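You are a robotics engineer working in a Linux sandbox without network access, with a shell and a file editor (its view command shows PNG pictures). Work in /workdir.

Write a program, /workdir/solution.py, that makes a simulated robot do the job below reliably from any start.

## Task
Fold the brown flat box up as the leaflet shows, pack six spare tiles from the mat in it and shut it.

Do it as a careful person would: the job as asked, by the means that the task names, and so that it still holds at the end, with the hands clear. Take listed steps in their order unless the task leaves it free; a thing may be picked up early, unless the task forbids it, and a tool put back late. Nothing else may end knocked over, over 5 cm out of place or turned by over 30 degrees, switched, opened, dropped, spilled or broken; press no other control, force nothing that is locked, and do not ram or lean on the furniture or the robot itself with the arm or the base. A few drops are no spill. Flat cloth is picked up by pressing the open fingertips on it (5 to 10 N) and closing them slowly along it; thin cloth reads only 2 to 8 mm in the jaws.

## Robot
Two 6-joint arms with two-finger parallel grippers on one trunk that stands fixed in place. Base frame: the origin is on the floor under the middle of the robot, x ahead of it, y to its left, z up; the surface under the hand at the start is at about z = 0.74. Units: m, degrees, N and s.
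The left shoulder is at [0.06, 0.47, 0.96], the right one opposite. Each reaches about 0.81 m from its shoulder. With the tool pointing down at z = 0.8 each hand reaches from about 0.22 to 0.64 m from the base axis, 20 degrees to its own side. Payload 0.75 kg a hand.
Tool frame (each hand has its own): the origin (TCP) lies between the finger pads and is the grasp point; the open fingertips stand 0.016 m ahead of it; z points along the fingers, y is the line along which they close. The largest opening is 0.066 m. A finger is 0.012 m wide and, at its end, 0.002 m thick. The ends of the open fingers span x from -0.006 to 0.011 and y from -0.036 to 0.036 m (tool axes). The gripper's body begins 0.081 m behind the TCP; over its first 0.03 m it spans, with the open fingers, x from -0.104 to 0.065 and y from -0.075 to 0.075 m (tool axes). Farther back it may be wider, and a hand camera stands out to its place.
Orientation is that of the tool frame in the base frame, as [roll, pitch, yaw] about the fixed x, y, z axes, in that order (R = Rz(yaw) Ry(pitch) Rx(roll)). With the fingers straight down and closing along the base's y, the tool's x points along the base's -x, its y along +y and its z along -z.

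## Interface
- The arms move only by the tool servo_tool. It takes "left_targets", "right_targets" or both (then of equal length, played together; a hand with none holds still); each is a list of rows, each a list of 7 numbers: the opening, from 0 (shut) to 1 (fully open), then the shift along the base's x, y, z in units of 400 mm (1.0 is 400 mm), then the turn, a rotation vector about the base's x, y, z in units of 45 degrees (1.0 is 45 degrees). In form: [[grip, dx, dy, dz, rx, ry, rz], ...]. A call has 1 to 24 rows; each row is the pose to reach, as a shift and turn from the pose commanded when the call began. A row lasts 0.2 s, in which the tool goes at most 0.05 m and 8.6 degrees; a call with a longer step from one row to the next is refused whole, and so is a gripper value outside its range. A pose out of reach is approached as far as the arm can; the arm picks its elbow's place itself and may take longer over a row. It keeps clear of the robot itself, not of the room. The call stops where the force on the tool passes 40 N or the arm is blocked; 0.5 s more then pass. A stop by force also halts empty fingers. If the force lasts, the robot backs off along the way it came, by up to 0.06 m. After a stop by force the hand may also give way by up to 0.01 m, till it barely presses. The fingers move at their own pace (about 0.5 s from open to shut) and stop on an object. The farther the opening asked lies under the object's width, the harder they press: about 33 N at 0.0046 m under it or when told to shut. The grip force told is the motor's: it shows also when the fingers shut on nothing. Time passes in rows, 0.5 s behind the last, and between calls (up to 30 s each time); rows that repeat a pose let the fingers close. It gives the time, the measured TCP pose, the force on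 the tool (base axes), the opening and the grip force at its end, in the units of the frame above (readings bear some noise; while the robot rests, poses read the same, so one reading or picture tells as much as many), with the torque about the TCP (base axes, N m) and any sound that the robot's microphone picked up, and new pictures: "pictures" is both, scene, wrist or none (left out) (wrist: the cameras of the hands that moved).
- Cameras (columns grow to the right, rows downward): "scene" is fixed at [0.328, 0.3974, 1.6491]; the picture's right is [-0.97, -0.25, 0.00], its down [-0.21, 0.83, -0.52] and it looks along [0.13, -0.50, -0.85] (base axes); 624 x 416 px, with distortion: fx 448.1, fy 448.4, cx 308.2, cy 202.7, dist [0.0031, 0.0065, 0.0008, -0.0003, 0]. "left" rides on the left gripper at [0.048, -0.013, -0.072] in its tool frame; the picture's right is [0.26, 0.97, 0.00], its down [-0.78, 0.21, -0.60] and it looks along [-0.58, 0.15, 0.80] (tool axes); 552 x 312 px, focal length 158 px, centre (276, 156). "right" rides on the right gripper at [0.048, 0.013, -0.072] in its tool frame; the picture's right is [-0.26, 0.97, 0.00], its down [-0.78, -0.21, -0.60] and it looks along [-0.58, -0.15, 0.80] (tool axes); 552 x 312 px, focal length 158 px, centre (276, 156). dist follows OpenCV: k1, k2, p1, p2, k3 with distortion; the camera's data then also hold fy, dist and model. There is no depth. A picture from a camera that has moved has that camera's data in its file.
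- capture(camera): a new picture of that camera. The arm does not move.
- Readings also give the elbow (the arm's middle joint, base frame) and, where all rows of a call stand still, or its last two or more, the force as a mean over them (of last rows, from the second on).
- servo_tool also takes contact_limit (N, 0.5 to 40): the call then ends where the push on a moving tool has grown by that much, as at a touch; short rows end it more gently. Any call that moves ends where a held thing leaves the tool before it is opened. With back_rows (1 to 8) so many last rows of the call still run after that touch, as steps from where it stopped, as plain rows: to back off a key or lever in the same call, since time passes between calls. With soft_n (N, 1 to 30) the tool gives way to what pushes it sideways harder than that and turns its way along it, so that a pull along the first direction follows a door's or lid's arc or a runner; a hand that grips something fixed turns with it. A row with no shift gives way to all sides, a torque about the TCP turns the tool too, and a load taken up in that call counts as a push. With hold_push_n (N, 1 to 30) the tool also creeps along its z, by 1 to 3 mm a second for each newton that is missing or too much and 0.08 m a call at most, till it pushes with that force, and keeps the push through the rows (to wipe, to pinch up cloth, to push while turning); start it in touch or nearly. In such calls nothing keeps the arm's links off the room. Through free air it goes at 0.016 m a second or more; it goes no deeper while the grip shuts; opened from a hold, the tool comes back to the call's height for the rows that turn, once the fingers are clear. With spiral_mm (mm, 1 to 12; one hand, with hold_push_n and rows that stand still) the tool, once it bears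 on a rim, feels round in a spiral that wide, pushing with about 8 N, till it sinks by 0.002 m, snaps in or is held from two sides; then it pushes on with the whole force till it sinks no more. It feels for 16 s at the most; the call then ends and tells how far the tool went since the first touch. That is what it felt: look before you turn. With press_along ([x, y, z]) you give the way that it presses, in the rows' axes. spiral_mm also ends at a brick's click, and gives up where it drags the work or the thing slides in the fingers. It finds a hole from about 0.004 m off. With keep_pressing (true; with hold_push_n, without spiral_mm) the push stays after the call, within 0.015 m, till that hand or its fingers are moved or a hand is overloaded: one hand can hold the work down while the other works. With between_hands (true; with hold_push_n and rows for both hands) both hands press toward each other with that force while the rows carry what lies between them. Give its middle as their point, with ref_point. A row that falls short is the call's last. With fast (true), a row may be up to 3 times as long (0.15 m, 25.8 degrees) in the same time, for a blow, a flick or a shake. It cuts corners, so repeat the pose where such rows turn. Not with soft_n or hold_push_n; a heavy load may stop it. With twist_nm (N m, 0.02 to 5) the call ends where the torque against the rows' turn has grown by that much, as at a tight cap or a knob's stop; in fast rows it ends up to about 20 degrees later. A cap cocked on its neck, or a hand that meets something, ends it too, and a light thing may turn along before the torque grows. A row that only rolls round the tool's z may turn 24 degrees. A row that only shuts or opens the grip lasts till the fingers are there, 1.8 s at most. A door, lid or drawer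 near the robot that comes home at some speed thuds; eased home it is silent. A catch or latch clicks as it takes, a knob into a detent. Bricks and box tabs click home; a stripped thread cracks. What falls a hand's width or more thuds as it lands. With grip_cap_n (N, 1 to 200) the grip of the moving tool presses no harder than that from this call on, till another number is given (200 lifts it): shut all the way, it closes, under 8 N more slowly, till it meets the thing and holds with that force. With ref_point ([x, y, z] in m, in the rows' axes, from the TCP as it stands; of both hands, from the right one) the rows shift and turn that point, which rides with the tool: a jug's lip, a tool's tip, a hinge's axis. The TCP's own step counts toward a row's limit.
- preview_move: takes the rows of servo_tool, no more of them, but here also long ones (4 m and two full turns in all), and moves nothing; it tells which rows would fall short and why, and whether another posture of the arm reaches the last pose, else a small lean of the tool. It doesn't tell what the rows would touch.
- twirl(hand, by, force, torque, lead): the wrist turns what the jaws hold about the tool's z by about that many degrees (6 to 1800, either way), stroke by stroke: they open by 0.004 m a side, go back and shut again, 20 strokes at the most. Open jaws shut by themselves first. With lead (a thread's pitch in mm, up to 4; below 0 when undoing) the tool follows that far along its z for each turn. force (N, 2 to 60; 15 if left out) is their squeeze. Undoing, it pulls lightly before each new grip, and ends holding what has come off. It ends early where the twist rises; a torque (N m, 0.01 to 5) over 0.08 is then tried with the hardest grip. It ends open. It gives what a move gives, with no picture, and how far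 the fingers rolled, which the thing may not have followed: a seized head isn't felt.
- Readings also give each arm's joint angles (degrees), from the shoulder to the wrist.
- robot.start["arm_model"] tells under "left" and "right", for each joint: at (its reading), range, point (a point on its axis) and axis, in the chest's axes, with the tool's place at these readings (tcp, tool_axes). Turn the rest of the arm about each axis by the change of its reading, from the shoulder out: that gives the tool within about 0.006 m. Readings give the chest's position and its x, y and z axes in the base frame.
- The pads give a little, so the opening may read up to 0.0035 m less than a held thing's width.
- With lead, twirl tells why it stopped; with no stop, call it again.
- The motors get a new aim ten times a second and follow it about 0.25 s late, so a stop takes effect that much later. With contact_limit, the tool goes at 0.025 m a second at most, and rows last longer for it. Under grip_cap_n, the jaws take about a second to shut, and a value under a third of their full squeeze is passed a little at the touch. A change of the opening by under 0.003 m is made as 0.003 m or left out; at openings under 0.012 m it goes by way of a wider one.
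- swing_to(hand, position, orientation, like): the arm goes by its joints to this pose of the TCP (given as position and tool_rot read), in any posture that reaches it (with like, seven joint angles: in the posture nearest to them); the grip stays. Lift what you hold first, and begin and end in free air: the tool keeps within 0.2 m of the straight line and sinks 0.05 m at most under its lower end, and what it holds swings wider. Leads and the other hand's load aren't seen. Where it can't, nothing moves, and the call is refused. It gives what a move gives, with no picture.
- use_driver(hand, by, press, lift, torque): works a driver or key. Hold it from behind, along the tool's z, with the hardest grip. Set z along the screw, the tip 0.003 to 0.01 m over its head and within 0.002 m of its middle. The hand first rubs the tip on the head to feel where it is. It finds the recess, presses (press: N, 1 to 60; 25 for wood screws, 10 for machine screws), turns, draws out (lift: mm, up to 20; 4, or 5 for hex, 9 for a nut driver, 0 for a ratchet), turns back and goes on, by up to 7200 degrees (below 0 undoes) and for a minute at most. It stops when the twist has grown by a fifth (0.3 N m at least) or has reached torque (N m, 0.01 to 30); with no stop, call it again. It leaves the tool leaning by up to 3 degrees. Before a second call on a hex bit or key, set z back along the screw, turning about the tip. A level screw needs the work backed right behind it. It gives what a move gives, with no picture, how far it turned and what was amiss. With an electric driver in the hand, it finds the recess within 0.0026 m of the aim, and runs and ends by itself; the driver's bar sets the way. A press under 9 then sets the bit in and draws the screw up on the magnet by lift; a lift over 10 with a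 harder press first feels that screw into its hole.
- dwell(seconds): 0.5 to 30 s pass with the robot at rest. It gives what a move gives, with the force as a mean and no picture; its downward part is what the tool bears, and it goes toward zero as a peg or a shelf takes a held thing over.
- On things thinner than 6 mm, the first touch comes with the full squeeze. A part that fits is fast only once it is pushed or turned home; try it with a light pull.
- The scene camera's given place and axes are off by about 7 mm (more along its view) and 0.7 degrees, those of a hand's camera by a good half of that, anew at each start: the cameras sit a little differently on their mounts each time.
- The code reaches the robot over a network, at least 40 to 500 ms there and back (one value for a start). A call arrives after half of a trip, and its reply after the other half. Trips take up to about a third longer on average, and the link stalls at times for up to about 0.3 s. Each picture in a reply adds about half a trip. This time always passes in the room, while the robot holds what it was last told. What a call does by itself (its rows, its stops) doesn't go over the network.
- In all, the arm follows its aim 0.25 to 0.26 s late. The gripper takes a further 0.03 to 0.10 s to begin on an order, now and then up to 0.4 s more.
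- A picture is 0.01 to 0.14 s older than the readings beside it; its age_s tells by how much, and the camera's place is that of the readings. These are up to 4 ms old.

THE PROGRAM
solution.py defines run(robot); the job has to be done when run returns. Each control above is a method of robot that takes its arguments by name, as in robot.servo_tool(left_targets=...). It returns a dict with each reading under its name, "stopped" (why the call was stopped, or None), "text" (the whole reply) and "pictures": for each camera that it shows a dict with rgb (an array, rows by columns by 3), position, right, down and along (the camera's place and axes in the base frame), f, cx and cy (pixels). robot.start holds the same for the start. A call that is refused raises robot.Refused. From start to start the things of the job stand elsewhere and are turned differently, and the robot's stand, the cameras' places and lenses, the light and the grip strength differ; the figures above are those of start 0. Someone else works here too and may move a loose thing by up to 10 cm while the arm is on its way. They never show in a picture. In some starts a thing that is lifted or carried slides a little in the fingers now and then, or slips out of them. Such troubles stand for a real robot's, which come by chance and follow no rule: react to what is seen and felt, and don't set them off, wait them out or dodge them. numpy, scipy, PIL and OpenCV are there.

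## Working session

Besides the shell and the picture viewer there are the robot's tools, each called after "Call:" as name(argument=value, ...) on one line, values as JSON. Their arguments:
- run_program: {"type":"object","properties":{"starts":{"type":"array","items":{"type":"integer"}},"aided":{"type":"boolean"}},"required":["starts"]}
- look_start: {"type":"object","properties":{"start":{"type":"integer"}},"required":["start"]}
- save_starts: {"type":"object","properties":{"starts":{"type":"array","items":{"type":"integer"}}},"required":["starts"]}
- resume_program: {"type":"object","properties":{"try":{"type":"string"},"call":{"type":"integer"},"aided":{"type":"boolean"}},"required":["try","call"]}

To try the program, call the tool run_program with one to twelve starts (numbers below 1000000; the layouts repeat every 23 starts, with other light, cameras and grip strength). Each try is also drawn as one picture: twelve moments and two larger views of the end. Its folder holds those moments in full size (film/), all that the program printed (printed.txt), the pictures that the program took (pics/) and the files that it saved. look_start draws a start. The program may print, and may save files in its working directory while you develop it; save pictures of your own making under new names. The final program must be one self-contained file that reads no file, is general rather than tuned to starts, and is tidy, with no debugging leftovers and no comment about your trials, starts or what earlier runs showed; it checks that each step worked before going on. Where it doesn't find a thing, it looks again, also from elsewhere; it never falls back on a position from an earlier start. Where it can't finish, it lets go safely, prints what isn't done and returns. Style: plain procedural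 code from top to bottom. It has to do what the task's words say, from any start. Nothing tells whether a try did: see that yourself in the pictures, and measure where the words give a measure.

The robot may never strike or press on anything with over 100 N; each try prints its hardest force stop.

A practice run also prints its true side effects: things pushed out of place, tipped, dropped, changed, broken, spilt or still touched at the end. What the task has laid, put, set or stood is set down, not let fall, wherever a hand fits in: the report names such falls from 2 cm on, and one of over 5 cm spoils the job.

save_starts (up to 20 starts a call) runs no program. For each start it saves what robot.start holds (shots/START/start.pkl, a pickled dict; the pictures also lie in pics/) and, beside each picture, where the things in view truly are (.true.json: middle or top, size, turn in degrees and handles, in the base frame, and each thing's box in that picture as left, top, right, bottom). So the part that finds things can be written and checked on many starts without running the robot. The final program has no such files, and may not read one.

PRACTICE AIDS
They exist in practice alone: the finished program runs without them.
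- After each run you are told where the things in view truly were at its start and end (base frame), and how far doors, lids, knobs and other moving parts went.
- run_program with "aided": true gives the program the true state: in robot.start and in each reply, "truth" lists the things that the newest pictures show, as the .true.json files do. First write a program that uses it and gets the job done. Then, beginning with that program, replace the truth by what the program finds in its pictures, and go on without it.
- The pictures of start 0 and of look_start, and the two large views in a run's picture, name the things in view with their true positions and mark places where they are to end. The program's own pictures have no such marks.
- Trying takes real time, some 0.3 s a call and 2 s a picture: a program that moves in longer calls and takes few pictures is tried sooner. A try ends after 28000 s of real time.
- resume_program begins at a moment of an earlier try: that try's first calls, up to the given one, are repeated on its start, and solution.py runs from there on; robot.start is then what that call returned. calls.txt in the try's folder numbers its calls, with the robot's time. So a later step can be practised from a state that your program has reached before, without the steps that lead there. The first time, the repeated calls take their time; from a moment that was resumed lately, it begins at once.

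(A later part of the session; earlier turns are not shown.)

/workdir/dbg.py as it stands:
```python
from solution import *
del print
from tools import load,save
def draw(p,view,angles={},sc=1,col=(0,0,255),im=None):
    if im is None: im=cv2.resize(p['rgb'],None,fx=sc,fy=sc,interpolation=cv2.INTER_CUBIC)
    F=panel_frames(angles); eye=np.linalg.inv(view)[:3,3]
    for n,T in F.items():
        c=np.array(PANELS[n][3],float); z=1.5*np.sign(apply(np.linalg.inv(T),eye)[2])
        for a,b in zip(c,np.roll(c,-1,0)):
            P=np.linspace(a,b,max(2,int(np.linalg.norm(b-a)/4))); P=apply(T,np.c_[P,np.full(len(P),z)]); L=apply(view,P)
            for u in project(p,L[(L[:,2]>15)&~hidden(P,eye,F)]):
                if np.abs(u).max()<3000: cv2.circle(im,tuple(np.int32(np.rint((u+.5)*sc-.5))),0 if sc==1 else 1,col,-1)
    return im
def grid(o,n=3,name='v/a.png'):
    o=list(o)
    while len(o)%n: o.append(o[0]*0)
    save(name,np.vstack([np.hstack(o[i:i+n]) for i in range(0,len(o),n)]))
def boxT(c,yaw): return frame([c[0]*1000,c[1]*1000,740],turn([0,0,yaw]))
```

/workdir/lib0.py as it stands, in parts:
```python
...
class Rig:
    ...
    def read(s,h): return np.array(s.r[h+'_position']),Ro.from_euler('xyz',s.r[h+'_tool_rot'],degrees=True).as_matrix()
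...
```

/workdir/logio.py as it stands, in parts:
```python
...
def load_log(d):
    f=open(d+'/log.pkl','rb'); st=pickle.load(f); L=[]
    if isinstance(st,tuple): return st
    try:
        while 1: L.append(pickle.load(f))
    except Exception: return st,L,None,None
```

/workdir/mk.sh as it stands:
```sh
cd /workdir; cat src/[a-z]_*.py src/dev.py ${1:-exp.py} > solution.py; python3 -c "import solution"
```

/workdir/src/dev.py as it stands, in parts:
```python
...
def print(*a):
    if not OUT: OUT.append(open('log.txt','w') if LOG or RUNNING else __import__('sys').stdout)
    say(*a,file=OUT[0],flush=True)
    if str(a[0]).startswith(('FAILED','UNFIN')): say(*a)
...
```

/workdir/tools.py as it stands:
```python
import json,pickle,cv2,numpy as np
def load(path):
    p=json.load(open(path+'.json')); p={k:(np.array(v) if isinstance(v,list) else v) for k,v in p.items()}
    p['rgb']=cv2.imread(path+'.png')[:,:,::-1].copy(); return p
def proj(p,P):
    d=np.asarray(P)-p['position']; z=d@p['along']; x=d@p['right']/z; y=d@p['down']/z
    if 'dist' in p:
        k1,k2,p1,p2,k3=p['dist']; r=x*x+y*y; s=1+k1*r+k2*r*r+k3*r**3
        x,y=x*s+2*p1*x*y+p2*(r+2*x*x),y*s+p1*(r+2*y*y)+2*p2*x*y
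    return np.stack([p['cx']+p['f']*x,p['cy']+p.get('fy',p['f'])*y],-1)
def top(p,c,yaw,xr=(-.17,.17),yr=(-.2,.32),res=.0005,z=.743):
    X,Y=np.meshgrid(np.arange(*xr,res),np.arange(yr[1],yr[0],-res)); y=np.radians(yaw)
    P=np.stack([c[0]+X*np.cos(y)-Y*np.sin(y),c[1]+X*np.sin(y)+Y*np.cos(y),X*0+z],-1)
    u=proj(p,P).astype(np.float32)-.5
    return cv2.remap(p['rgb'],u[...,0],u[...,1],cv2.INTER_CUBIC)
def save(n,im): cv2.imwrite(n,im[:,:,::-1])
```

View /workdir/runs/104_start502/film.png

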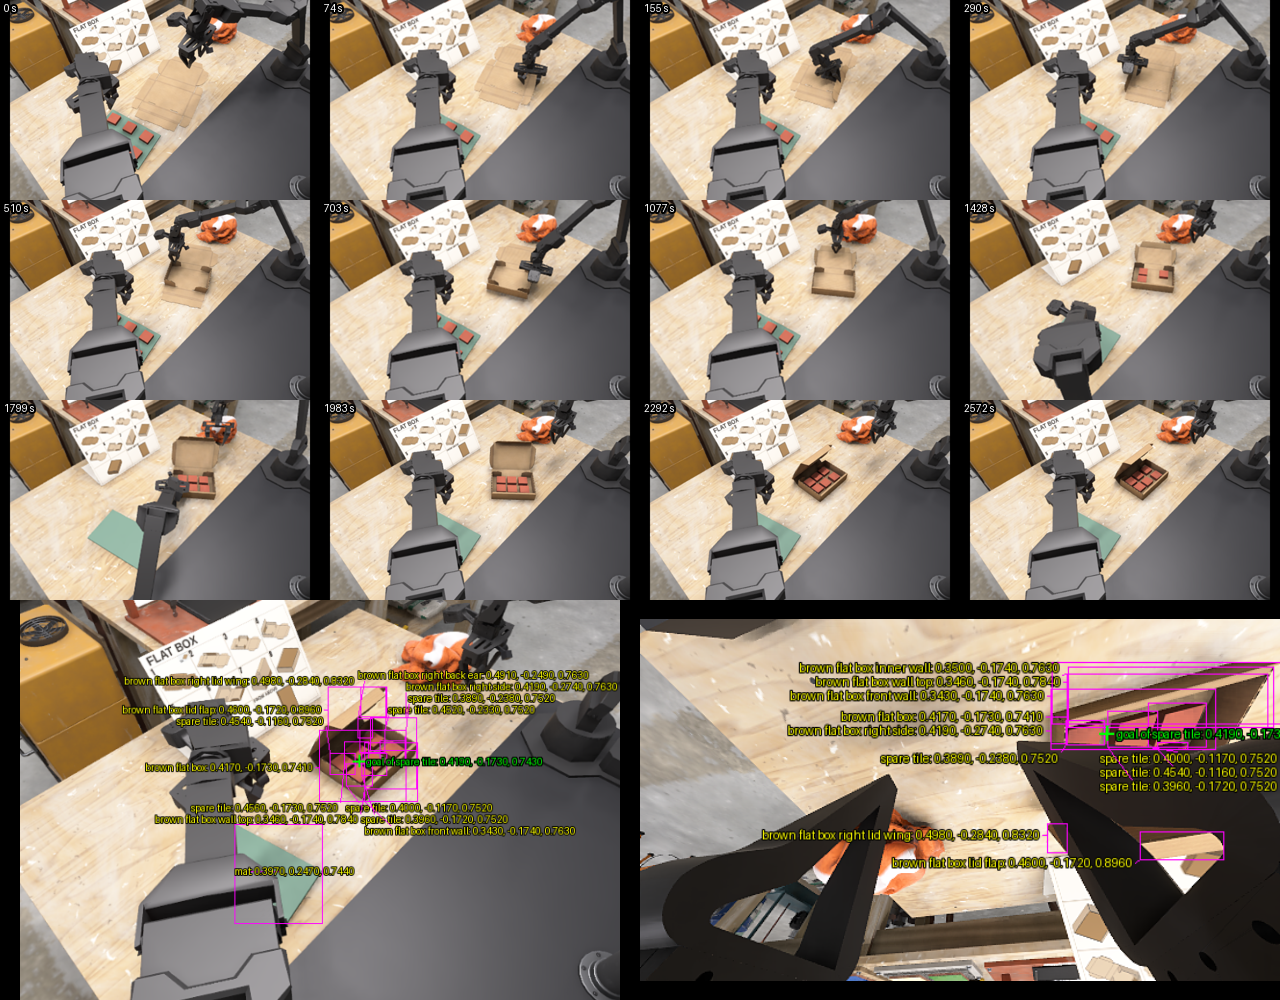

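```bash
cd /workdir && sed -n '/^   FIX 1328/,$p' runs/104_start502/log.txt | cut -c1-220 | grep -v "^   miss\|FIX" | head -60; cat logio.py; cat fits.py; grep -h "left off" runs/104_*/log.txt runs/101_*/log.txt | sed 's/.*box/box/' | tr '\n' ';'
```

```text
1328 t2372 moved F [ 0  1 -2] gap 61.5/0 tip [101  -4  78] wingR=16(54) box[ 2 -3]-1 t0
1337 t2394 held F [ 2 11 15] gap 2.2/32 tip [-100  -25   28] wingR=16(51) box[-2 -2]-2 t0
1346 t2417 leaned F [-4  3 -2] gap 66.0/0 tip [103  14 121] wingR=16(59) wingL=15(56) box[ 1 -3]-2 t0
1354 t2432 left off F [-2  0 -1] gap 66.0/0 tip [ 99  14 122] tuck=68(83) lid=88(54) box[ 1 -6]+0 t0
1358 t2436 wings 54 55 F [ 0  6 -2] gap 0.0/24 tip [-111    6  116]  box[ 1 -6]+0 t0
1361 t2438 wings 54 75 F [ 1  6 -4] gap 0.0/24 tip [-105    2  114]  box[ 1 -6]+0 t0
1364 t2440 wings 54 92 F [ 0  6 -3] gap 0.0/25 tip [-99   1 113]  box[ 3 -5]+1 t0
1367 t2442 wings 47 92 F [ 0  6 -3] gap 0.0/25 tip [-98  -7 104] lid=97(54) box[ 3 -5]+1 t0
1370 t2444 wings 40 92 F [ 1  3 -1] gap 0.0/25 tip [-98 -15  93] lid=104(54) box[ 3 -5]+1 t0
1373 t2446 e33 -0.3 F [1 0 1] gap 0.0/24 tip [-98 -19  87] lid=112(54) box[ 3 -5]+1 t0
1377 t2450 e19 F [ 1  6 -2] gap 0.0/24 tip [-132  -22   89] wingR=-1(87) wingL=-1(87) lid=114(69) box[ 3 -5]+1 t0
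1385 t2465 left on F [-3 -7  0] gap 31.0/0 tip [  1 -56  82] tuck=68(78) lid=113(83) box[ 8 -2]+2 t0
  call 1386 stopped in row 20 (right hand): the force on the tool passed its limit at 42 N (the readings are from after the stop); the commanded pose is now the measured one
MISHAP 1386 a move was cut short: stopped in row 20 (right hand): the force on the tool passed its limit at 42 N (the readings are from after the stop); the commanded pose is now the measured one
[(4.2, -11, -13, 0.63), (-20.6, 30, 6, 0.47), (-11.6, 32, 3, 0.54), (-13.1, 32, 12, 0.51), (1.4, 53, 51, 0.63), (9.4, 49, 58, 0.7), (8.3, 89, 56, 0.68), (14.6, 91, 86, 0.87), (10.2, 89, 84, 0.76)]
1400 t2508 lid seen 91 86 F [-4  2 -2] gap 66.0/0 tip [   0 -136  128] tuck=68(63) lid=75(86) wingL=15(88) box[10 -2]+0 t0
[(4.0, -8, -15, 0.63), (-11.8, 30, 6, 0.54), (-10.8, 34, 1, 0.55), (-6.7, 38, 17, 0.55), (5.5, 55, 50, 0.66), (15.2, 52, 56, 0.75), (9.0, 89, 56, 0.69), (13.0, 91, 86, 0.83), (13.5, 90, 85, 0.79)]
1409 t2534 lid seen 52 56 F [-4  3 -1] gap 66.0/0 tip [  -3 -144  132] tuck=68(86) lid=75(56) wingL=15(59) box[ 6 -1]+0 t0
[(-1.2, -10, -13, 0.58), (-19.7, 33, 5, 0.47), (-18.1, 34, 2, 0.49), (-14.5, 43, 20, 0.48), (0.9, 54, 50, 0.63), (10.1, 56, 49, 0.71), (8.3, 89, 56, 0.69), (12.6, 89, 78, 0.83), (12.5, 89, 85, 0.8)]
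1411 t2537 lid seen 89 78 F [ 4 -3  0] gap 66.0/0 tip [   6 -138  130] tuck=68(83) lid=75(78) wingL=15(88) box[ 5 -6]+1 t0
[(8.2, -9, -14, 0.66), (-14.5, 32, 4, 0.51), (-12.1, 37, -2, 0.53), (-7.9, 44, 13, 0.54), (-0.2, 53, 53, 0.6), (10.8, 50, 58, 0.7), (9.9, 89, 56, 0.73), (13.9, 90, 86, 0.87), (12.2, 89, 84, 0.78)]
1419 t2562 lid seen 90 86 F [-3  3 -1] gap 66.0/0 tip [  -7 -138  128] tuck=68(61) lid=75(86) box[ 8 -1]+0 t0
MARK 1419 t2562
MARK 1424 end
import pickle
def load_log(d):
    f=open(d+'/log.pkl','rb'); st=pickle.load(f); L=[]
    if isinstance(st,tuple): return st
    try:
        while 1: L.append(pickle.load(f))
    except Exception: return st,L,None,None
from logio import *
import sys,glob,pickle,types
from dbg import *
def openrun(r):
    run=r if '/' in str(r) else sorted(glob.glob('runs/%s*'%r if '_' in str(r) else 'runs/%03d_*'%int(r)))[-1] if r!='l' else sorted(glob.glob('runs/*'))[-1]
    if '/' in str(r): run=r
    st,L,s,c=load_log(run)
    if 'arm_model' not in st or 'pictures' not in st or len(st['pictures'])<3:
        rig=pickle.load(open(sorted(glob.glob(run+'/mark*.pkl'))[0],'rb'))
    else: rig=set_up(types.SimpleNamespace(start=st))
    r=st
    for e in L:
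        if 'left_position' in e['r']: r=e['r']
        e['prev']=r
    return rig,L
def restore(rig,e,after=False):
    take_reply(rig,e['prev']); rig.state=e['after' if after and 'after' in e else 'state'].copy()
    if e['cov'] is not None: rig.cov=e['cov'].astype(float)
if __name__=='__main__':
    rig,L=openrun(sys.argv[1]); want=[int(a) for a in sys.argv[2:]]; o=[]
    caps=[e for e in L if e['r'].get('pictures')]
    if not want: print([(e['n'],list(e['r']['pictures'])[0][0],e.get('fit') and '%d/%.2f'%e['fit']) for e in caps])
    for e in caps:
        if e['n'] in want:
            restore(rig,e,True)
            for cam,p in e['r']['pictures'].items():
                sc=1.5 if len(want)<=4 else 1
                im=draw(p,np.linalg.inv(camera_pose(rig,cam))@box_pose(rig),fold_angles(rig),sc)
                im=cv2.resize(im,(int(552*sc),int(312*sc)),interpolation=cv2.INTER_AREA); cv2.putText(im,'%d %s'%(e['n'],e.get('fit') and '%d/%.2f'%e['fit']),(3,18),0,.6,(0,0,255),2); o.append(im)
    if o: grid(o,2 if len(want)<=4 else 3)
box[ 1 -8]+1 t0;box[-5  8]+6 t0;box[-2  8]+6 t0;box[6 3]+2 t0;box[ 6 -6]+0 t0;box[-6  8]+5 t0;box[-5  8]+6 t0;box[ 7 -7]+0 t0;box[ 1 -6]+0 t0;box[ -5 -12]+0 t0;box[-6  3]+3 t0;box[ 1 -4]-1 t0;box[-1  3]+0 t0;box[ 3 -6]+0 t0;box[-1 -2]+0 t0;box[ 1 -8]+1 t0;box[ 4 -2]+0 t0;box[-5 -8]+0 t0;box[ 0 -4]+2 t0;box[ 1 -2]+3 t0;box[ 2 -3]+0 t0;box[ -4 -10]+0 t0;box[-2 -6]-1 t0;box[-2  1]+0 t0;box[ 2 -6]+1 t0;box[ 0 -5]+0 t0;box[-3 -5]+2 t0;box[6 0]-1 t0;box[-2 -5]+0 t0;
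```

```bash
cd /workdir && python3 - <<'EOF'
import numpy as np
from logio import load_log
np.set_printoptions(precision=1,suppress=True,linewidth=170)
L=load_log('runs/104_start502/log.pkl')
L=L[1] if isinstance(L,tuple) else L
for e in L:
    if isinstance(e,dict) and 'n' in e and (980<=e['n']<=1030 or 1125<=e['n']<=1140) and e['name']=='capture':
        b=[t for t in e['r'].get('truth',[]) if t['name']=='brown flat box']
        print(e['n'],e['k'],'true',b and (np.array(b[0]['centre'][:2])*1000,b[0]['yaw']%360),'before',e['state'][[0,1,5]],'after',e['after'][[0,1,5]] if 'after' in e else None,e.get('fit'))
EOF
```

```text
Traceback (most recent call last):
  File "<stdin>", line 4, in <module>
  File "/workdir/logio.py", line 3, in load_log
    f=open(d+'/log.pkl','rb'); st=pickle.load(f); L=[]
NotADirectoryError: [Errno 20] Not a directory: 'runs/104_start502/log.pkl/log.pkl'
```

```bash
cd /workdir && cat > lidbox.py <<'EOF'
import numpy as np,sys,re,glob
from logio import load_log
np.set_printoptions(precision=1,suppress=True,linewidth=170)
for d in sorted(glob.glob('runs/%s*'%sys.argv[1])):
    txt=open(d+'/log.txt').read()
    m=re.search(r'(\d+) t\d+ held',txt); m2=re.search(r'(\d+) t\d+ wings 54 55',txt)
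    if not m2: continue
    L=load_log(d)[1]; print(d)
    for e in L:
        if int(m.group(1))-8<=e['n']<=int(m2.group(1)) and e['name']=='capture' and 'after' in e:
            b=[t for t in e['r'].get('truth',[]) if t['name']=='brown flat box']
            t=b and np.array([*np.array(b[0]['centre'][:2])*1000,b[0]['yaw']%360])
            print('  ',e['n'],e['k']['camera'],'true',t,'before',e['state'][[0,1,5]],'after',e['after'][[0,1,5]],e.get('fit') and '%d/%.2f'%e['fit'])
EOF
python3 lidbox.py 104
```

```text
runs/104_start255
   1007 left true [ 364. -177.  220.] before [ 361.7 -171.2 -140.8] after [ 363.  -168.8 -141.2] 85/0.77
   1014 right true [ 362. -177.  220.] before [ 363.  -168.8 -141.2] after [ 363.7 -165.2 -142.7] 66/0.65
   1025 right true [ 363. -177.  220.] before [ 363.7 -165.2 -142.7] after [ 361.1 -171.9 -140.5] 64/0.79
   1031 right true [ 363. -176.  220.] before [ 361.1 -171.9 -140.5] after [ 360.  -172.2 -140.4] 52/0.80
   1036 left true [ 357. -177.  221.] before [ 360.  -172.2 -140.4] after [ 357.  -173.2 -140.6] 50/0.78
   1041 left true [ 356. -177.  221.] before [ 357.  -173.2 -140.6] after [ 354.7 -168.5 -139.5] 61/0.79
runs/104_start501
   1009 left true [ 361. -176.  220.] before [ 361.1 -172.3 -141. ] after [ 360.8 -170.9 -140.7] 72/0.78
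   1017 right true [ 359. -176.  220.] before [ 360.8 -170.9 -140.7] after [ 359.1 -176.  -140. ] 62/0.66
   1029 right true [ 359. -176.  219.] before [ 359.1 -176.  -140. ] after [ 356.5 -178.8 -140.9] 73/0.78
   1035 right true [ 359. -176.  219.] before [ 356.5 -178.8 -140.9] after [ 357.9 -174.5 -140.9] 66/0.82
   1040 left true [ 351. -173.  221.] before [ 357.9 -174.5 -140.9] after [ 356.3 -181.2 -143. ] 27/0.66
   1045 left true [ 351. -173.  221.] before [ 356.3 -181.2 -143. ] after [ 356.1 -180.6 -144.5] 62/0.65
runs/104_start502
   987 left true [ 363. -173.  218.] before [ 361.6 -172.9 -141.3] after [ 361.2 -169.7 -142.1] 82/0.83
   995 right true [ 362. -174.  218.] before [ 361.2 -169.7 -142.1] after [ 364.  -170.4 -142.5] 60/0.69
   1009 right true [ 362. -175.  218.] before [ 364.  -170.4 -142.5] after [ 359.9 -175.6 -141.4] 68/0.84
   1014 right true [ 362. -175.  218.] before [ 359.9 -175.6 -141.4] after [ 359.2 -175.8 -141.3] 57/0.91
   1019 left true [ 356. -171.  219.] before [ 359.2 -175.8 -141.3] after [ 364.2 -179.6 -145.2] 39/0.60
   1024 left true [ 356. -171.  219.] before [ 364.2 -179.6 -145.2] after [ 361.6 -179.  -145.6] 62/0.71
runs/104_start503
   1020 left true [ 358. -178.  220.] before [ 361.8 -169.6 -140. ] after [ 362.5 -169.1 -140.2] 72/0.82
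   1028 right true [ 357. -178.  220.] before [ 362.5 -169.1 -140.2] after [ 363.6 -167.6 -141.3] 56/0.64
   1041 right true [ 357. -177.  219.] before [ 363.6 -167.6 -141.3] after [ 360.7 -171.8 -140.4] 89/0.67
   1046 right true [ 357. -177.  219.] before [ 360.7 -171.8 -140.4] after [ 359.8 -170.1 -140.3] 50/0.75
   1051 left true [ 352. -173.  221.] before [ 359.8 -170.1 -140.3] after [ 359.8 -170.1 -140.3] 46/0.44
   1052 left true [ 352. -173.  221.] before [ 359.8 -170.1 -140.3] after [ 359.8 -170.1 -140.3] 41/0.46
   1055 left true [ 351. -173.  221.] before [ 359.8 -170.1 -140.3] after [ 356.5 -161.3 -139.5] 48/0.83
runs/104_start504
   1185 left true [ 360. -175.  219.] before [ 361.2 -171.1  219.2] after [ 360.9 -169.2  219.7] 77/0.69
   1194 right true [ 355. -169.  216.] before [ 360.9 -169.2  219.7] after [ 359.9 -162.1  216. ] 50/0.72
   1206 right true [ 355. -168.  216.] before [ 359.9 -162.1  216. ] after [ 354.5 -165.9  216.7] 67/0.72
   1212 right true [ 355. -168.  217.] before [ 354.5 -165.9  216.7] after [ 356.2 -164.5  216.9] 40/0.84
   1217 left true [ 351. -163.  218.] before [ 356.2 -164.5  216.9] after [ 357.2 -169.6  215.1] 41/0.61
   1222 left true [ 351. -163.  218.] before [ 357.2 -169.6  215.1] after [ 357.4 -166.2  215.2] 70/0.58
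runs/104_start505
   1039 left true [ 357. -171.  219.] before [ 360.8 -172.4  218.6] after [ 361.2 -172.5  218.8] 76/0.78
   1048 right true [ 354. -172.  219.] before [ 361.2 -172.5  218.8] after [ 358.6 -177.7  219.5] 74/0.73
   1061 right true [ 353. -172.  219.] before [ 358.6 -177.7  219.5] after [ 355.5 -181.2  218.6] 73/0.78
   1067 right true [ 353. -173.  219.] before [ 355.5 -181.2  218.6] after [ 356.6 -175.9  218.7] 62/0.84
   1072 left true [ 344. -169.  220.] before [ 356.6 -175.9  218.7] after [ 347.  -177.1  219.8] 31/0.70
   1077 left true [ 344. -169.  220.] before [ 347.  -177.1  219.8] after [ 345.2 -172.   220. ] 63/0.81
runs/104_start506
   1072 left true [ 368. -175.  219.] before [ 365.2 -171.3  218.5] after [ 364.9 -169.1  218.5] 78/0.85
   1081 right true [ 367. -173.  219.] before [ 364.9 -169.1  218.5] after [ 367.  -164.5  217.1] 61/0.66
   1093 right true [ 367. -172.  219.] before [ 367.  -164.5  217.1] after [ 362.5 -172.1  219.1] 79/0.75
   1099 right true [ 367. -172.  219.] before [ 362.5 -172.1  219.1] after [ 362.4 -169.8  219.5] 52/0.80
   1104 left true [ 362. -173.  220.] before [ 362.4 -169.8  219.5] after [ 361.2 -171.6  218.2] 31/0.81
   1109 left true [ 362. -173.  219.] before [ 361.2 -171.6  218.2] after [ 359.3 -167.3  218.7] 54/0.82
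runs/104_start507
   1221 left true [ 356. -171.  220.] before [ 360.8 -168.3  220.7] after [ 359.1 -165.9  220.3] 64/0.71
   1230 right true [ 351. -168.  218.] before [ 359.1 -165.9  220.3] after [ 358.8 -163.4  217.6] 41/0.81
   1242 right true [ 352. -169.  218.] before [ 358.8 -163.4  217.6] after [ 356.2 -168.8  218.1] 52/0.80
   1247 right true [ 352. -169.  218.] before [ 356.2 -168.8  218.1] after [ 355.  -167.1  218.1] 29/0.77
   1252 left true [ 346. -164.  220.] before [ 355.  -167.1  218.1] after [ 347.1 -167.   219.7] 29/0.79
   1256 left true [ 346. -164.  220.] before [ 347.1 -167.   219.7] after [ 347.3 -162.5  220.1] 60/0.79
runs/104_start508
   973 left true [ 367. -179.  219.] before [ 365.4 -171.8 -141.5] after [ 365.1 -170.8 -142.1] 83/0.79
   981 right true [ 364. -172.  218.] before [ 365.1 -170.8 -142.1] after [ 363.7 -163.  -143.4] 63/0.64
   992 right true [ 364. -171.  219.] before [ 363.7 -163.  -143.4] after [ 360.2 -170.4 -141.5] 72/0.76
   998 right true [ 363. -171.  219.] before [ 360.2 -170.4 -141.5] after [ 360.8 -166.3 -141.6] 52/0.80
   1003 left true [ 358. -171.  219.] before [ 360.8 -166.3 -141.6] after [ 356.4 -167.8 -142.3] 41/0.78
   1008 left true [ 358. -171.  219.] before [ 356.4 -167.8 -142.3] after [ 357.4 -163.4 -141.6] 61/0.84
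runs/104_start509
   918 left true [ 363. -172.  219.] before [ 362.3 -173.1 -140.8] after [ 360.6 -171.3 -141.1] 80/0.85
   926 right true [ 361. -173.  219.] before [ 360.6 -171.3 -141.1] after [ 360.1 -172.8 -140.3] 65/0.73
   937 right true [ 359. -171.  219.] before [ 360.1 -172.8 -140.3] after [ 356.  -175.9 -141.2] 71/0.85
   943 right true [ 359. -171.  219.] before [ 356.  -175.9 -141.2] after [ 356.8 -173.2 -141.2] 62/0.82
   948 left true [ 354. -171.  220.] before [ 356.8 -173.2 -141.2] after [ 352.3 -173.2 -141.4] 40/0.74
   953 left true [ 354. -171.  220.] before [ 352.3 -173.2 -141.4] after [ 350.3 -169.4 -140.1] 60/0.85
```

```bash
cd /workdir && cp solution.py /tmp/sol_keep.py; cat dbg.py | head -20; python3 fits.py runs/104_start502 1019 1024 && cp v/a.png /tmp/a1.png && python3 fits.py runs/104_start501 1040 1045 && cp v/a.png /tmp/a2.png && python3 fits.py runs/104_start506 1104 1109 && python3 -c "
from PIL import Image
L=[Image.open(f) for f in ('/tmp/a1.png','/tmp/a2.png','v/a.png')]
W=Image.new('RGB',(L[0].width,sum(i.height for i in L)));y=0
for i in L: W.paste(i,(0,y)); y+=i.height
W.save('/tmp/a.png')"
```

```text
from solution import *
del print
from tools import load,save
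def draw(p,view,angles={},sc=1,col=(0,0,255),im=None):
    if im is None: im=cv2.resize(p['rgb'],None,fx=sc,fy=sc,interpolation=cv2.INTER_CUBIC)
    F=panel_frames(angles); eye=np.linalg.inv(view)[:3,3]
    for n,T in F.items():
        c=np.array(PANELS[n][3],float); z=1.5*np.sign(apply(np.linalg.inv(T),eye)[2])
        for a,b in zip(c,np.roll(c,-1,0)):
            P=np.linspace(a,b,max(2,int(np.linalg.norm(b-a)/4))); P=apply(T,np.c_[P,np.full(len(P),z)]); L=apply(view,P)
            for u in project(p,L[(L[:,2]>15)&~hidden(P,eye,F)]):
                if np.abs(u).max()<3000: cv2.circle(im,tuple(np.int32(np.rint((u+.5)*sc-.5))),0 if sc==1 else 1,col,-1)
    return im
def grid(o,n=3,name='v/a.png'):
    o=list(o)
    while len(o)%n: o.append(o[0]*0)
    save(name,np.vstack([np.hstack(o[i:i+n]) for i in range(0,len(o),n)]))
def boxT(c,yaw): return frame([c[0]*1000,c[1]*1000,740],turn([0,0,yaw]))Traceback (most recent call last):
  File "/workdir/fits.py", line 3, in <module>
    from dbg import *
  File "/workdir/dbg.py", line 2, in <module>
    del print
        ^^^^^
NameError: name 'print' is not defined. Did you mean: 'drift'?
```

View /tmp/a.png

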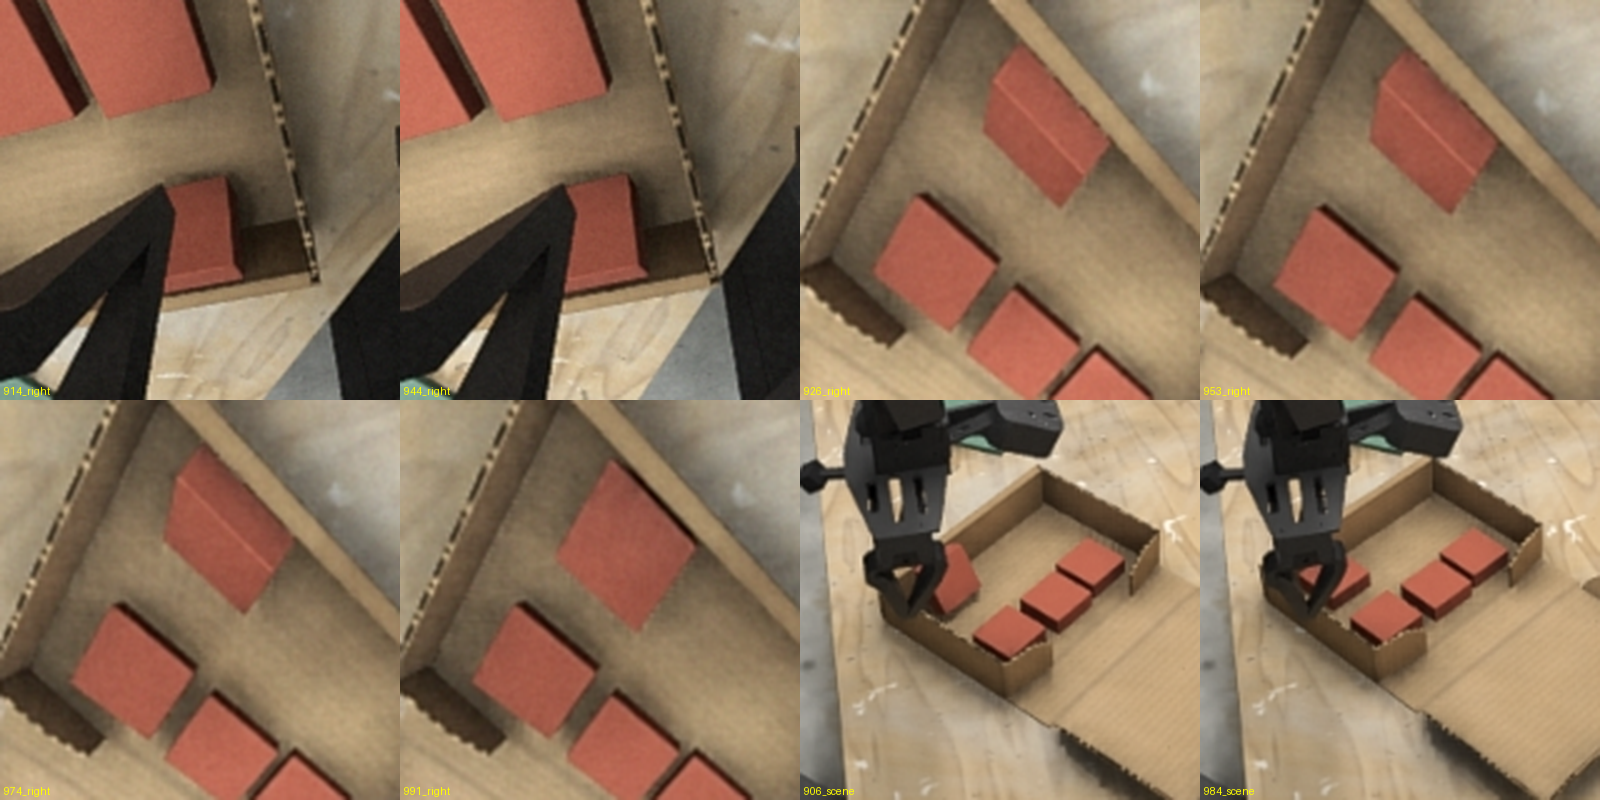

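```bash
cd /workdir && sed -n 95,279p src/a_vis.py
```

```text
            count = int(round(size / length))
            for k in range(count):
                middle = a + (b - a) * (k + 0.5) / count
                if any(on_hinge(c, middle) for c in PANELS if PANELS[c][0] == name):
                    continue
                way = (b - a) / size
                rows.append([index, on_hinge(name, middle), *middle, *way, 0.4 * size / count])
    return np.array(rows)


PIECES = build_pieces()


# ---------------------------------------------------------------- pictures
def project(picture, local):
    """Pixels of points given in the camera's frame."""
    depth = np.maximum(local[..., 2], 1e-3)
    x, y = local[..., 0] / depth, local[..., 1] / depth
    if picture.get('dist') is not None:
        k1, k2, p1, p2, k3 = picture['dist']
        r = np.minimum(x * x + y * y, 2.0)
        s = 1 + k1 * r + k2 * r * r + k3 * r ** 3
        x, y = x * s + 2 * p1 * x * y + p2 * (r + 2 * x * x), y * s + p1 * (r + 2 * y * y) + 2 * p2 * x * y
    return np.stack([picture['cx'] + picture['f'] * x, picture['cy'] + picture.get('fy', picture['f']) * y], -1) - 0.5


def camera_frame(picture):
    return given_frame(picture['position'], [picture['right'], picture['down'], picture['along']])


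def clear_of_robot(picture):
    """Where the picture shows something other than the black robot."""
    soft = cv2.GaussianBlur(picture['rgb'].astype(np.float32), (0, 0), 1.2) + 3
    grey, warmth = soft.mean(2), np.log(soft[..., 0] / soft[..., 2])
    dark = (grey < 0.45 * np.percentile(grey, 85)) & (warmth < min(np.median(warmth[grey < np.percentile(grey, 12)]), 0.45) + 0.2)
    block = np.ones((7, 7), np.uint8)
    return cv2.dilate(cv2.morphologyEx(dark.astype(np.uint8), cv2.MORPH_OPEN, block), block) == 0


def redness(picture):
    """About 0.45 on tiles, -0.3 on the mat and 0 elsewhere; then where the picture is clear of the robot."""
    L = np.log(cv2.GaussianBlur(picture['rgb'].astype(np.float32), (0, 0), 0.8) + 12)
    red, clear = L[..., 0] - 1.5 * L[..., 1] + 0.5 * L[..., 2], clear_of_robot(picture)
    return np.dstack([red - np.median(red[clear]), clear]).astype(np.float32)


def prepare(picture):
    """Log colours, then where neither the robot nor a tile is in the way."""
    red = redness(picture)
    tiles = cv2.morphologyEx((red[..., 0] > 0.25).astype(np.uint8), cv2.MORPH_OPEN, np.ones((3, 3), np.uint8))
    free = red[..., 1] * (cv2.dilate(tiles, np.ones((7, 7), np.uint8)) == 0)
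    return np.dstack([np.log(picture['rgb'] + 10.0), free]).astype(np.float32)


def hidden(points, eye, frames):
    """Which points (box frame) lie behind a panel as seen from the eye."""
    out = np.zeros(len(points), bool)
    for name, T in frames.items():
        back = np.linalg.inv(T)
        p, e = apply(back, points), apply(back, eye)
        crossing = (p[:, 2] * e[2] < 0) & (np.abs(p[:, 2]) > 2.2)
        hit = p[:, :2] + (e[:2] - p[:, :2]) * (p[:, 2] / np.where(crossing, p[:, 2] - e[2], 1))[:, None]
        corners = np.array(PANELS[name][3], float)
        ways = np.roll(corners, -1, 0) - corners
        ways /= np.linalg.norm(ways, axis=1)[:, None]
        inside = ways[:, 0] * (hit[:, None, 1] - corners[:, 1]) - ways[:, 1] * (hit[:, None, 0] - corners[:, 0])
        out |= crossing & (inside > -2).all(1)
    return out


def piece_places(frames):
    """Each piece's middle, its way and its panel's normal in the box frame."""
    T = np.array([frames[n] for n in NAMES])[PIECES[:, 0].astype(int)]
    middle, way = (np.einsum('nij,nj->ni', T[:, :3, :2], flat) for flat in (PIECES[:, 2:4], PIECES[:, 4:6]))
    return middle + T[:, :3, 3], way, T[:, :3, 2]


def line_evidence(picture, image, view, angles, panels, reach):
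    """For each visible piece of a crease or edge: how much the picture looks like it, at offsets across it."""
    frames = panel_frames(angles)
    eye = np.linalg.inv(view)[:3, 3]
    index, crease, flat = PIECES[:, 0].astype(int), PIECES[:, 1] > 0, np.pad(PIECES[:, 2:4], ((0, 0), (0, 1)))
    middle, way, up = piece_places(frames)
    outward = np.cross(way, up)
    sight = eye - middle
    distance = np.linalg.norm(sight, axis=1)
    sight /= distance[:, None]
    facing = np.sign((sight * up).sum(1))
    pixels = lambda p: project(picture, apply(view, p))
    centre = pixels(middle)
    along = pixels(middle + way) - centre
    across = along[:, ::-1] * (1, -1) / np.maximum(np.linalg.norm(along, axis=1), 1e-9)[:, None]
    spread = ((pixels(middle + outward) - centre) * across).sum(1)
    across *= np.where(spread < 0, -1, 1)[:, None]
    spread = np.abs(spread)
    rim = np.abs(((pixels(middle + up) - centre) * across).sum(1)) * THICK * ((sight * outward).sum(1) > 0)
    band = ~crease & (rim > 0.8)
    flat[:, 2] = np.where(band, 0, facing * THICK / 2)
    middle = middle + up * flat[:, 2:]
    centre = pixels(middle)
    depth = apply(view, middle)[:, 2]
    height, width = image.shape[:2]
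    keep = ((depth > 15) & (centre > 3).all(1) & (centre < (width - 4, height - 4)).all(1)
            & ~hidden(middle, eye, frames) & np.isin(NAMES, panels)[index] & (band | (spread > 0.25)))
    step = np.maximum(0.5, 0.5 * picture['f'] / np.maximum(depth, 15))
    half = int(reach / 0.5) + 12
    offsets = np.arange(-half, half + 1)
    grid = (centre[keep, None, None] + along[keep, None, None] * (PIECES[keep, 6, None] * np.linspace(-1, 1, 9))[:, None, :, None]
            + across[keep, None, None] * (step[keep, None] * offsets)[:, :, None, None]).astype(np.float32)
    if not keep.any():
        return None
    strips = cv2.remap(image, grid.reshape(len(grid), -1, 2), None, cv2.INTER_LINEAR).reshape(len(grid), -1, 9, 4)
    bent = np.array([abs(angles.get(n, 0)) > 12 for n in NAMES])[index]
    scores = []
    for samples, is_crease, is_bent, is_band, px, wide, thick in zip(strips, crease[keep], bent[keep], band[keep], step[keep], spread[keep], rim[keep]):
        strip, grain = samples.mean(1), samples[..., :3].mean(2).std(1)
        grey = strip[:, :3].mean(1)
        sigma = max(0.9 / px, 1.0)
        score = np.linalg.norm(gaussian_filter1d(strip[:, :3], sigma, axis=0, order=1), axis=1) * sigma / 0.08
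        if is_crease:
            sigma = max(1.9 * wide, 1.0) / px
            score = np.maximum(gaussian_filter1d(grey, sigma, order=2, truncate=6) * sigma ** 2 / 0.02, is_bent * 0.6 * score)
        elif is_band:
            sigma = max(0.5 * thick, 0.8) / px
            score = gaussian_filter1d(grey - 1.5 * grain, sigma, order=2, truncate=6) * sigma ** 2 / 0.1
        seen = cv2.erode(strip[:, 3:], np.ones((2 * int(2 * sigma) + 1, 1), np.uint8))[:, 0] > 0.99
        score = np.maximum(score, 0)
        scores.append(np.where(seen, score / np.sqrt(1 + score ** 2), np.nan))
    return dict(index=index[keep], flat=flat[keep], centre=centre[keep], across=across[keep], step=step[keep],
                score=np.array(scores), offsets=offsets)


def piece_offsets(picture, view, angles, found):
    """How many steps across its line each piece lies from where its evidence was sampled."""
    frames = panel_frames(angles)
    T = np.array([view @ frames[n] for n in NAMES])[found['index']]
    local = np.einsum('nij,nj->ni', T[:, :3, :3], found['flat']) + T[:, :3, 3]
    return ((project(picture, local) - found['centre']) * found['across']).sum(1) / found['step']


def fit_lines(picture, image, model, panels, covariance, reach=24.0):
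    """The parameters at which model(parameters) = (view, angles) suits the picture best.
    Their prior has zero mean and this covariance."""
    count = len(covariance)
    prior = np.linalg.inv(covariance)
    x = np.zeros(count)
    rng = np.random.default_rng(0)
    for stage, span in enumerate((reach, min(reach, 10.0), 4.0)):
        found = line_evidence(picture, image, *model(x), panels, span)
        if found is None:
            return None
        steps = 0.02 * np.sqrt(np.diag(covariance))
        J = np.array([piece_offsets(picture, *model(x + e), found) / e.sum() for e in np.diag(steps)]).T
        offsets, seen = found['offsets'], ~np.isnan(found['score'])
        score = np.where(seen, found['score'], 0.15)
        rows = np.arange(len(J))
        tries = np.zeros((1, count))
        for blur in ((7, 5, 3, 2), (4, 2.5, 1.5), (1.5, 1))[stage]:
            smooth = gaussian_filter1d(score, blur, axis=1, mode='constant', cval=0.15)
            smooth = smooth - gaussian_filter1d(score, 3 * blur + 4, axis=1, mode='constant', cval=0.15) * 0.7
            local = np.linalg.inv(prior + J.T @ J / len(J) * count / (2.0 * blur) ** 2)
            if stage == 0 and len(tries) == 1:
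                tries = rng.multivariate_normal(-x, 1.5 * covariance, 4000)
            for _ in range(3):
                parents = tries[rng.integers(len(tries), size=1200)]
                scatter = rng.multivariate_normal(np.zeros(count), local, 1200) * rng.uniform(0.2, 1, (1200, 1))
                tries = np.vstack([tries, parents + scatter])
                at = np.clip(np.rint(tries @ J.T).astype(int) - offsets[0], 0, len(offsets) - 1)
                value = smooth[rows, at].sum(1) - 0.12 * np.einsum('ni,ij,nj->n', tries + x, prior, tries + x)
                tries = tries[np.argsort(-value)[:40 if stage == 0 else 12]]
        dx = tries[0]
        if stage == 2:
            for width in (3, 2.5, 2, 2):
                belief = np.where(seen, score, 0) ** 4 * np.exp(-0.5 * ((offsets - (J @ dx)[:, None]) / width) ** 2)
                mass = belief.sum(1)
                peak = (belief * offsets).sum(1) / (mass + 1e-9)
                weight = mass / (mass + 0.15) / 1.5 ** 2
                information = (J.T * weight) @ J
                dx = np.linalg.solve(prior + information, (J.T * weight) @ peak - prior @ x)
        x = x + dx
    at = np.clip(np.rint(J @ dx).astype(int) - offsets[0], 0, len(offsets) - 1)
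    usable = seen[rows, at]
    return dict(x=x, spread=np.linalg.inv(prior + information), used=int(usable.sum()), index=found['index'],
                quality=float(score[rows, at][usable].mean()) if usable.any() else 0.0,
                hit=np.where(usable, score[rows, at], np.nan))
```

```bash
cd /workdir && sh mk.sh exp_sab2.py && python3 fits.py runs/104_start502 1019 1024 && cp v/a.png /tmp/a1.png && python3 fits.py runs/104_start501 1040 1045 && cp v/a.png /tmp/a2.png && python3 fits.py runs/104_start506 1104 1109 && python3 -c "
from PIL import Image
L=[Image.open(f) for f in ('/tmp/a1.png','/tmp/a2.png','v/a.png')]
W=Image.new('RGB',(L[0].width,sum(i.height for i in L)));y=0
for i in L: W.paste(i,(0,y)); y+=i.height
W.save('/tmp/a.png')"
```

```text
(no output)
```

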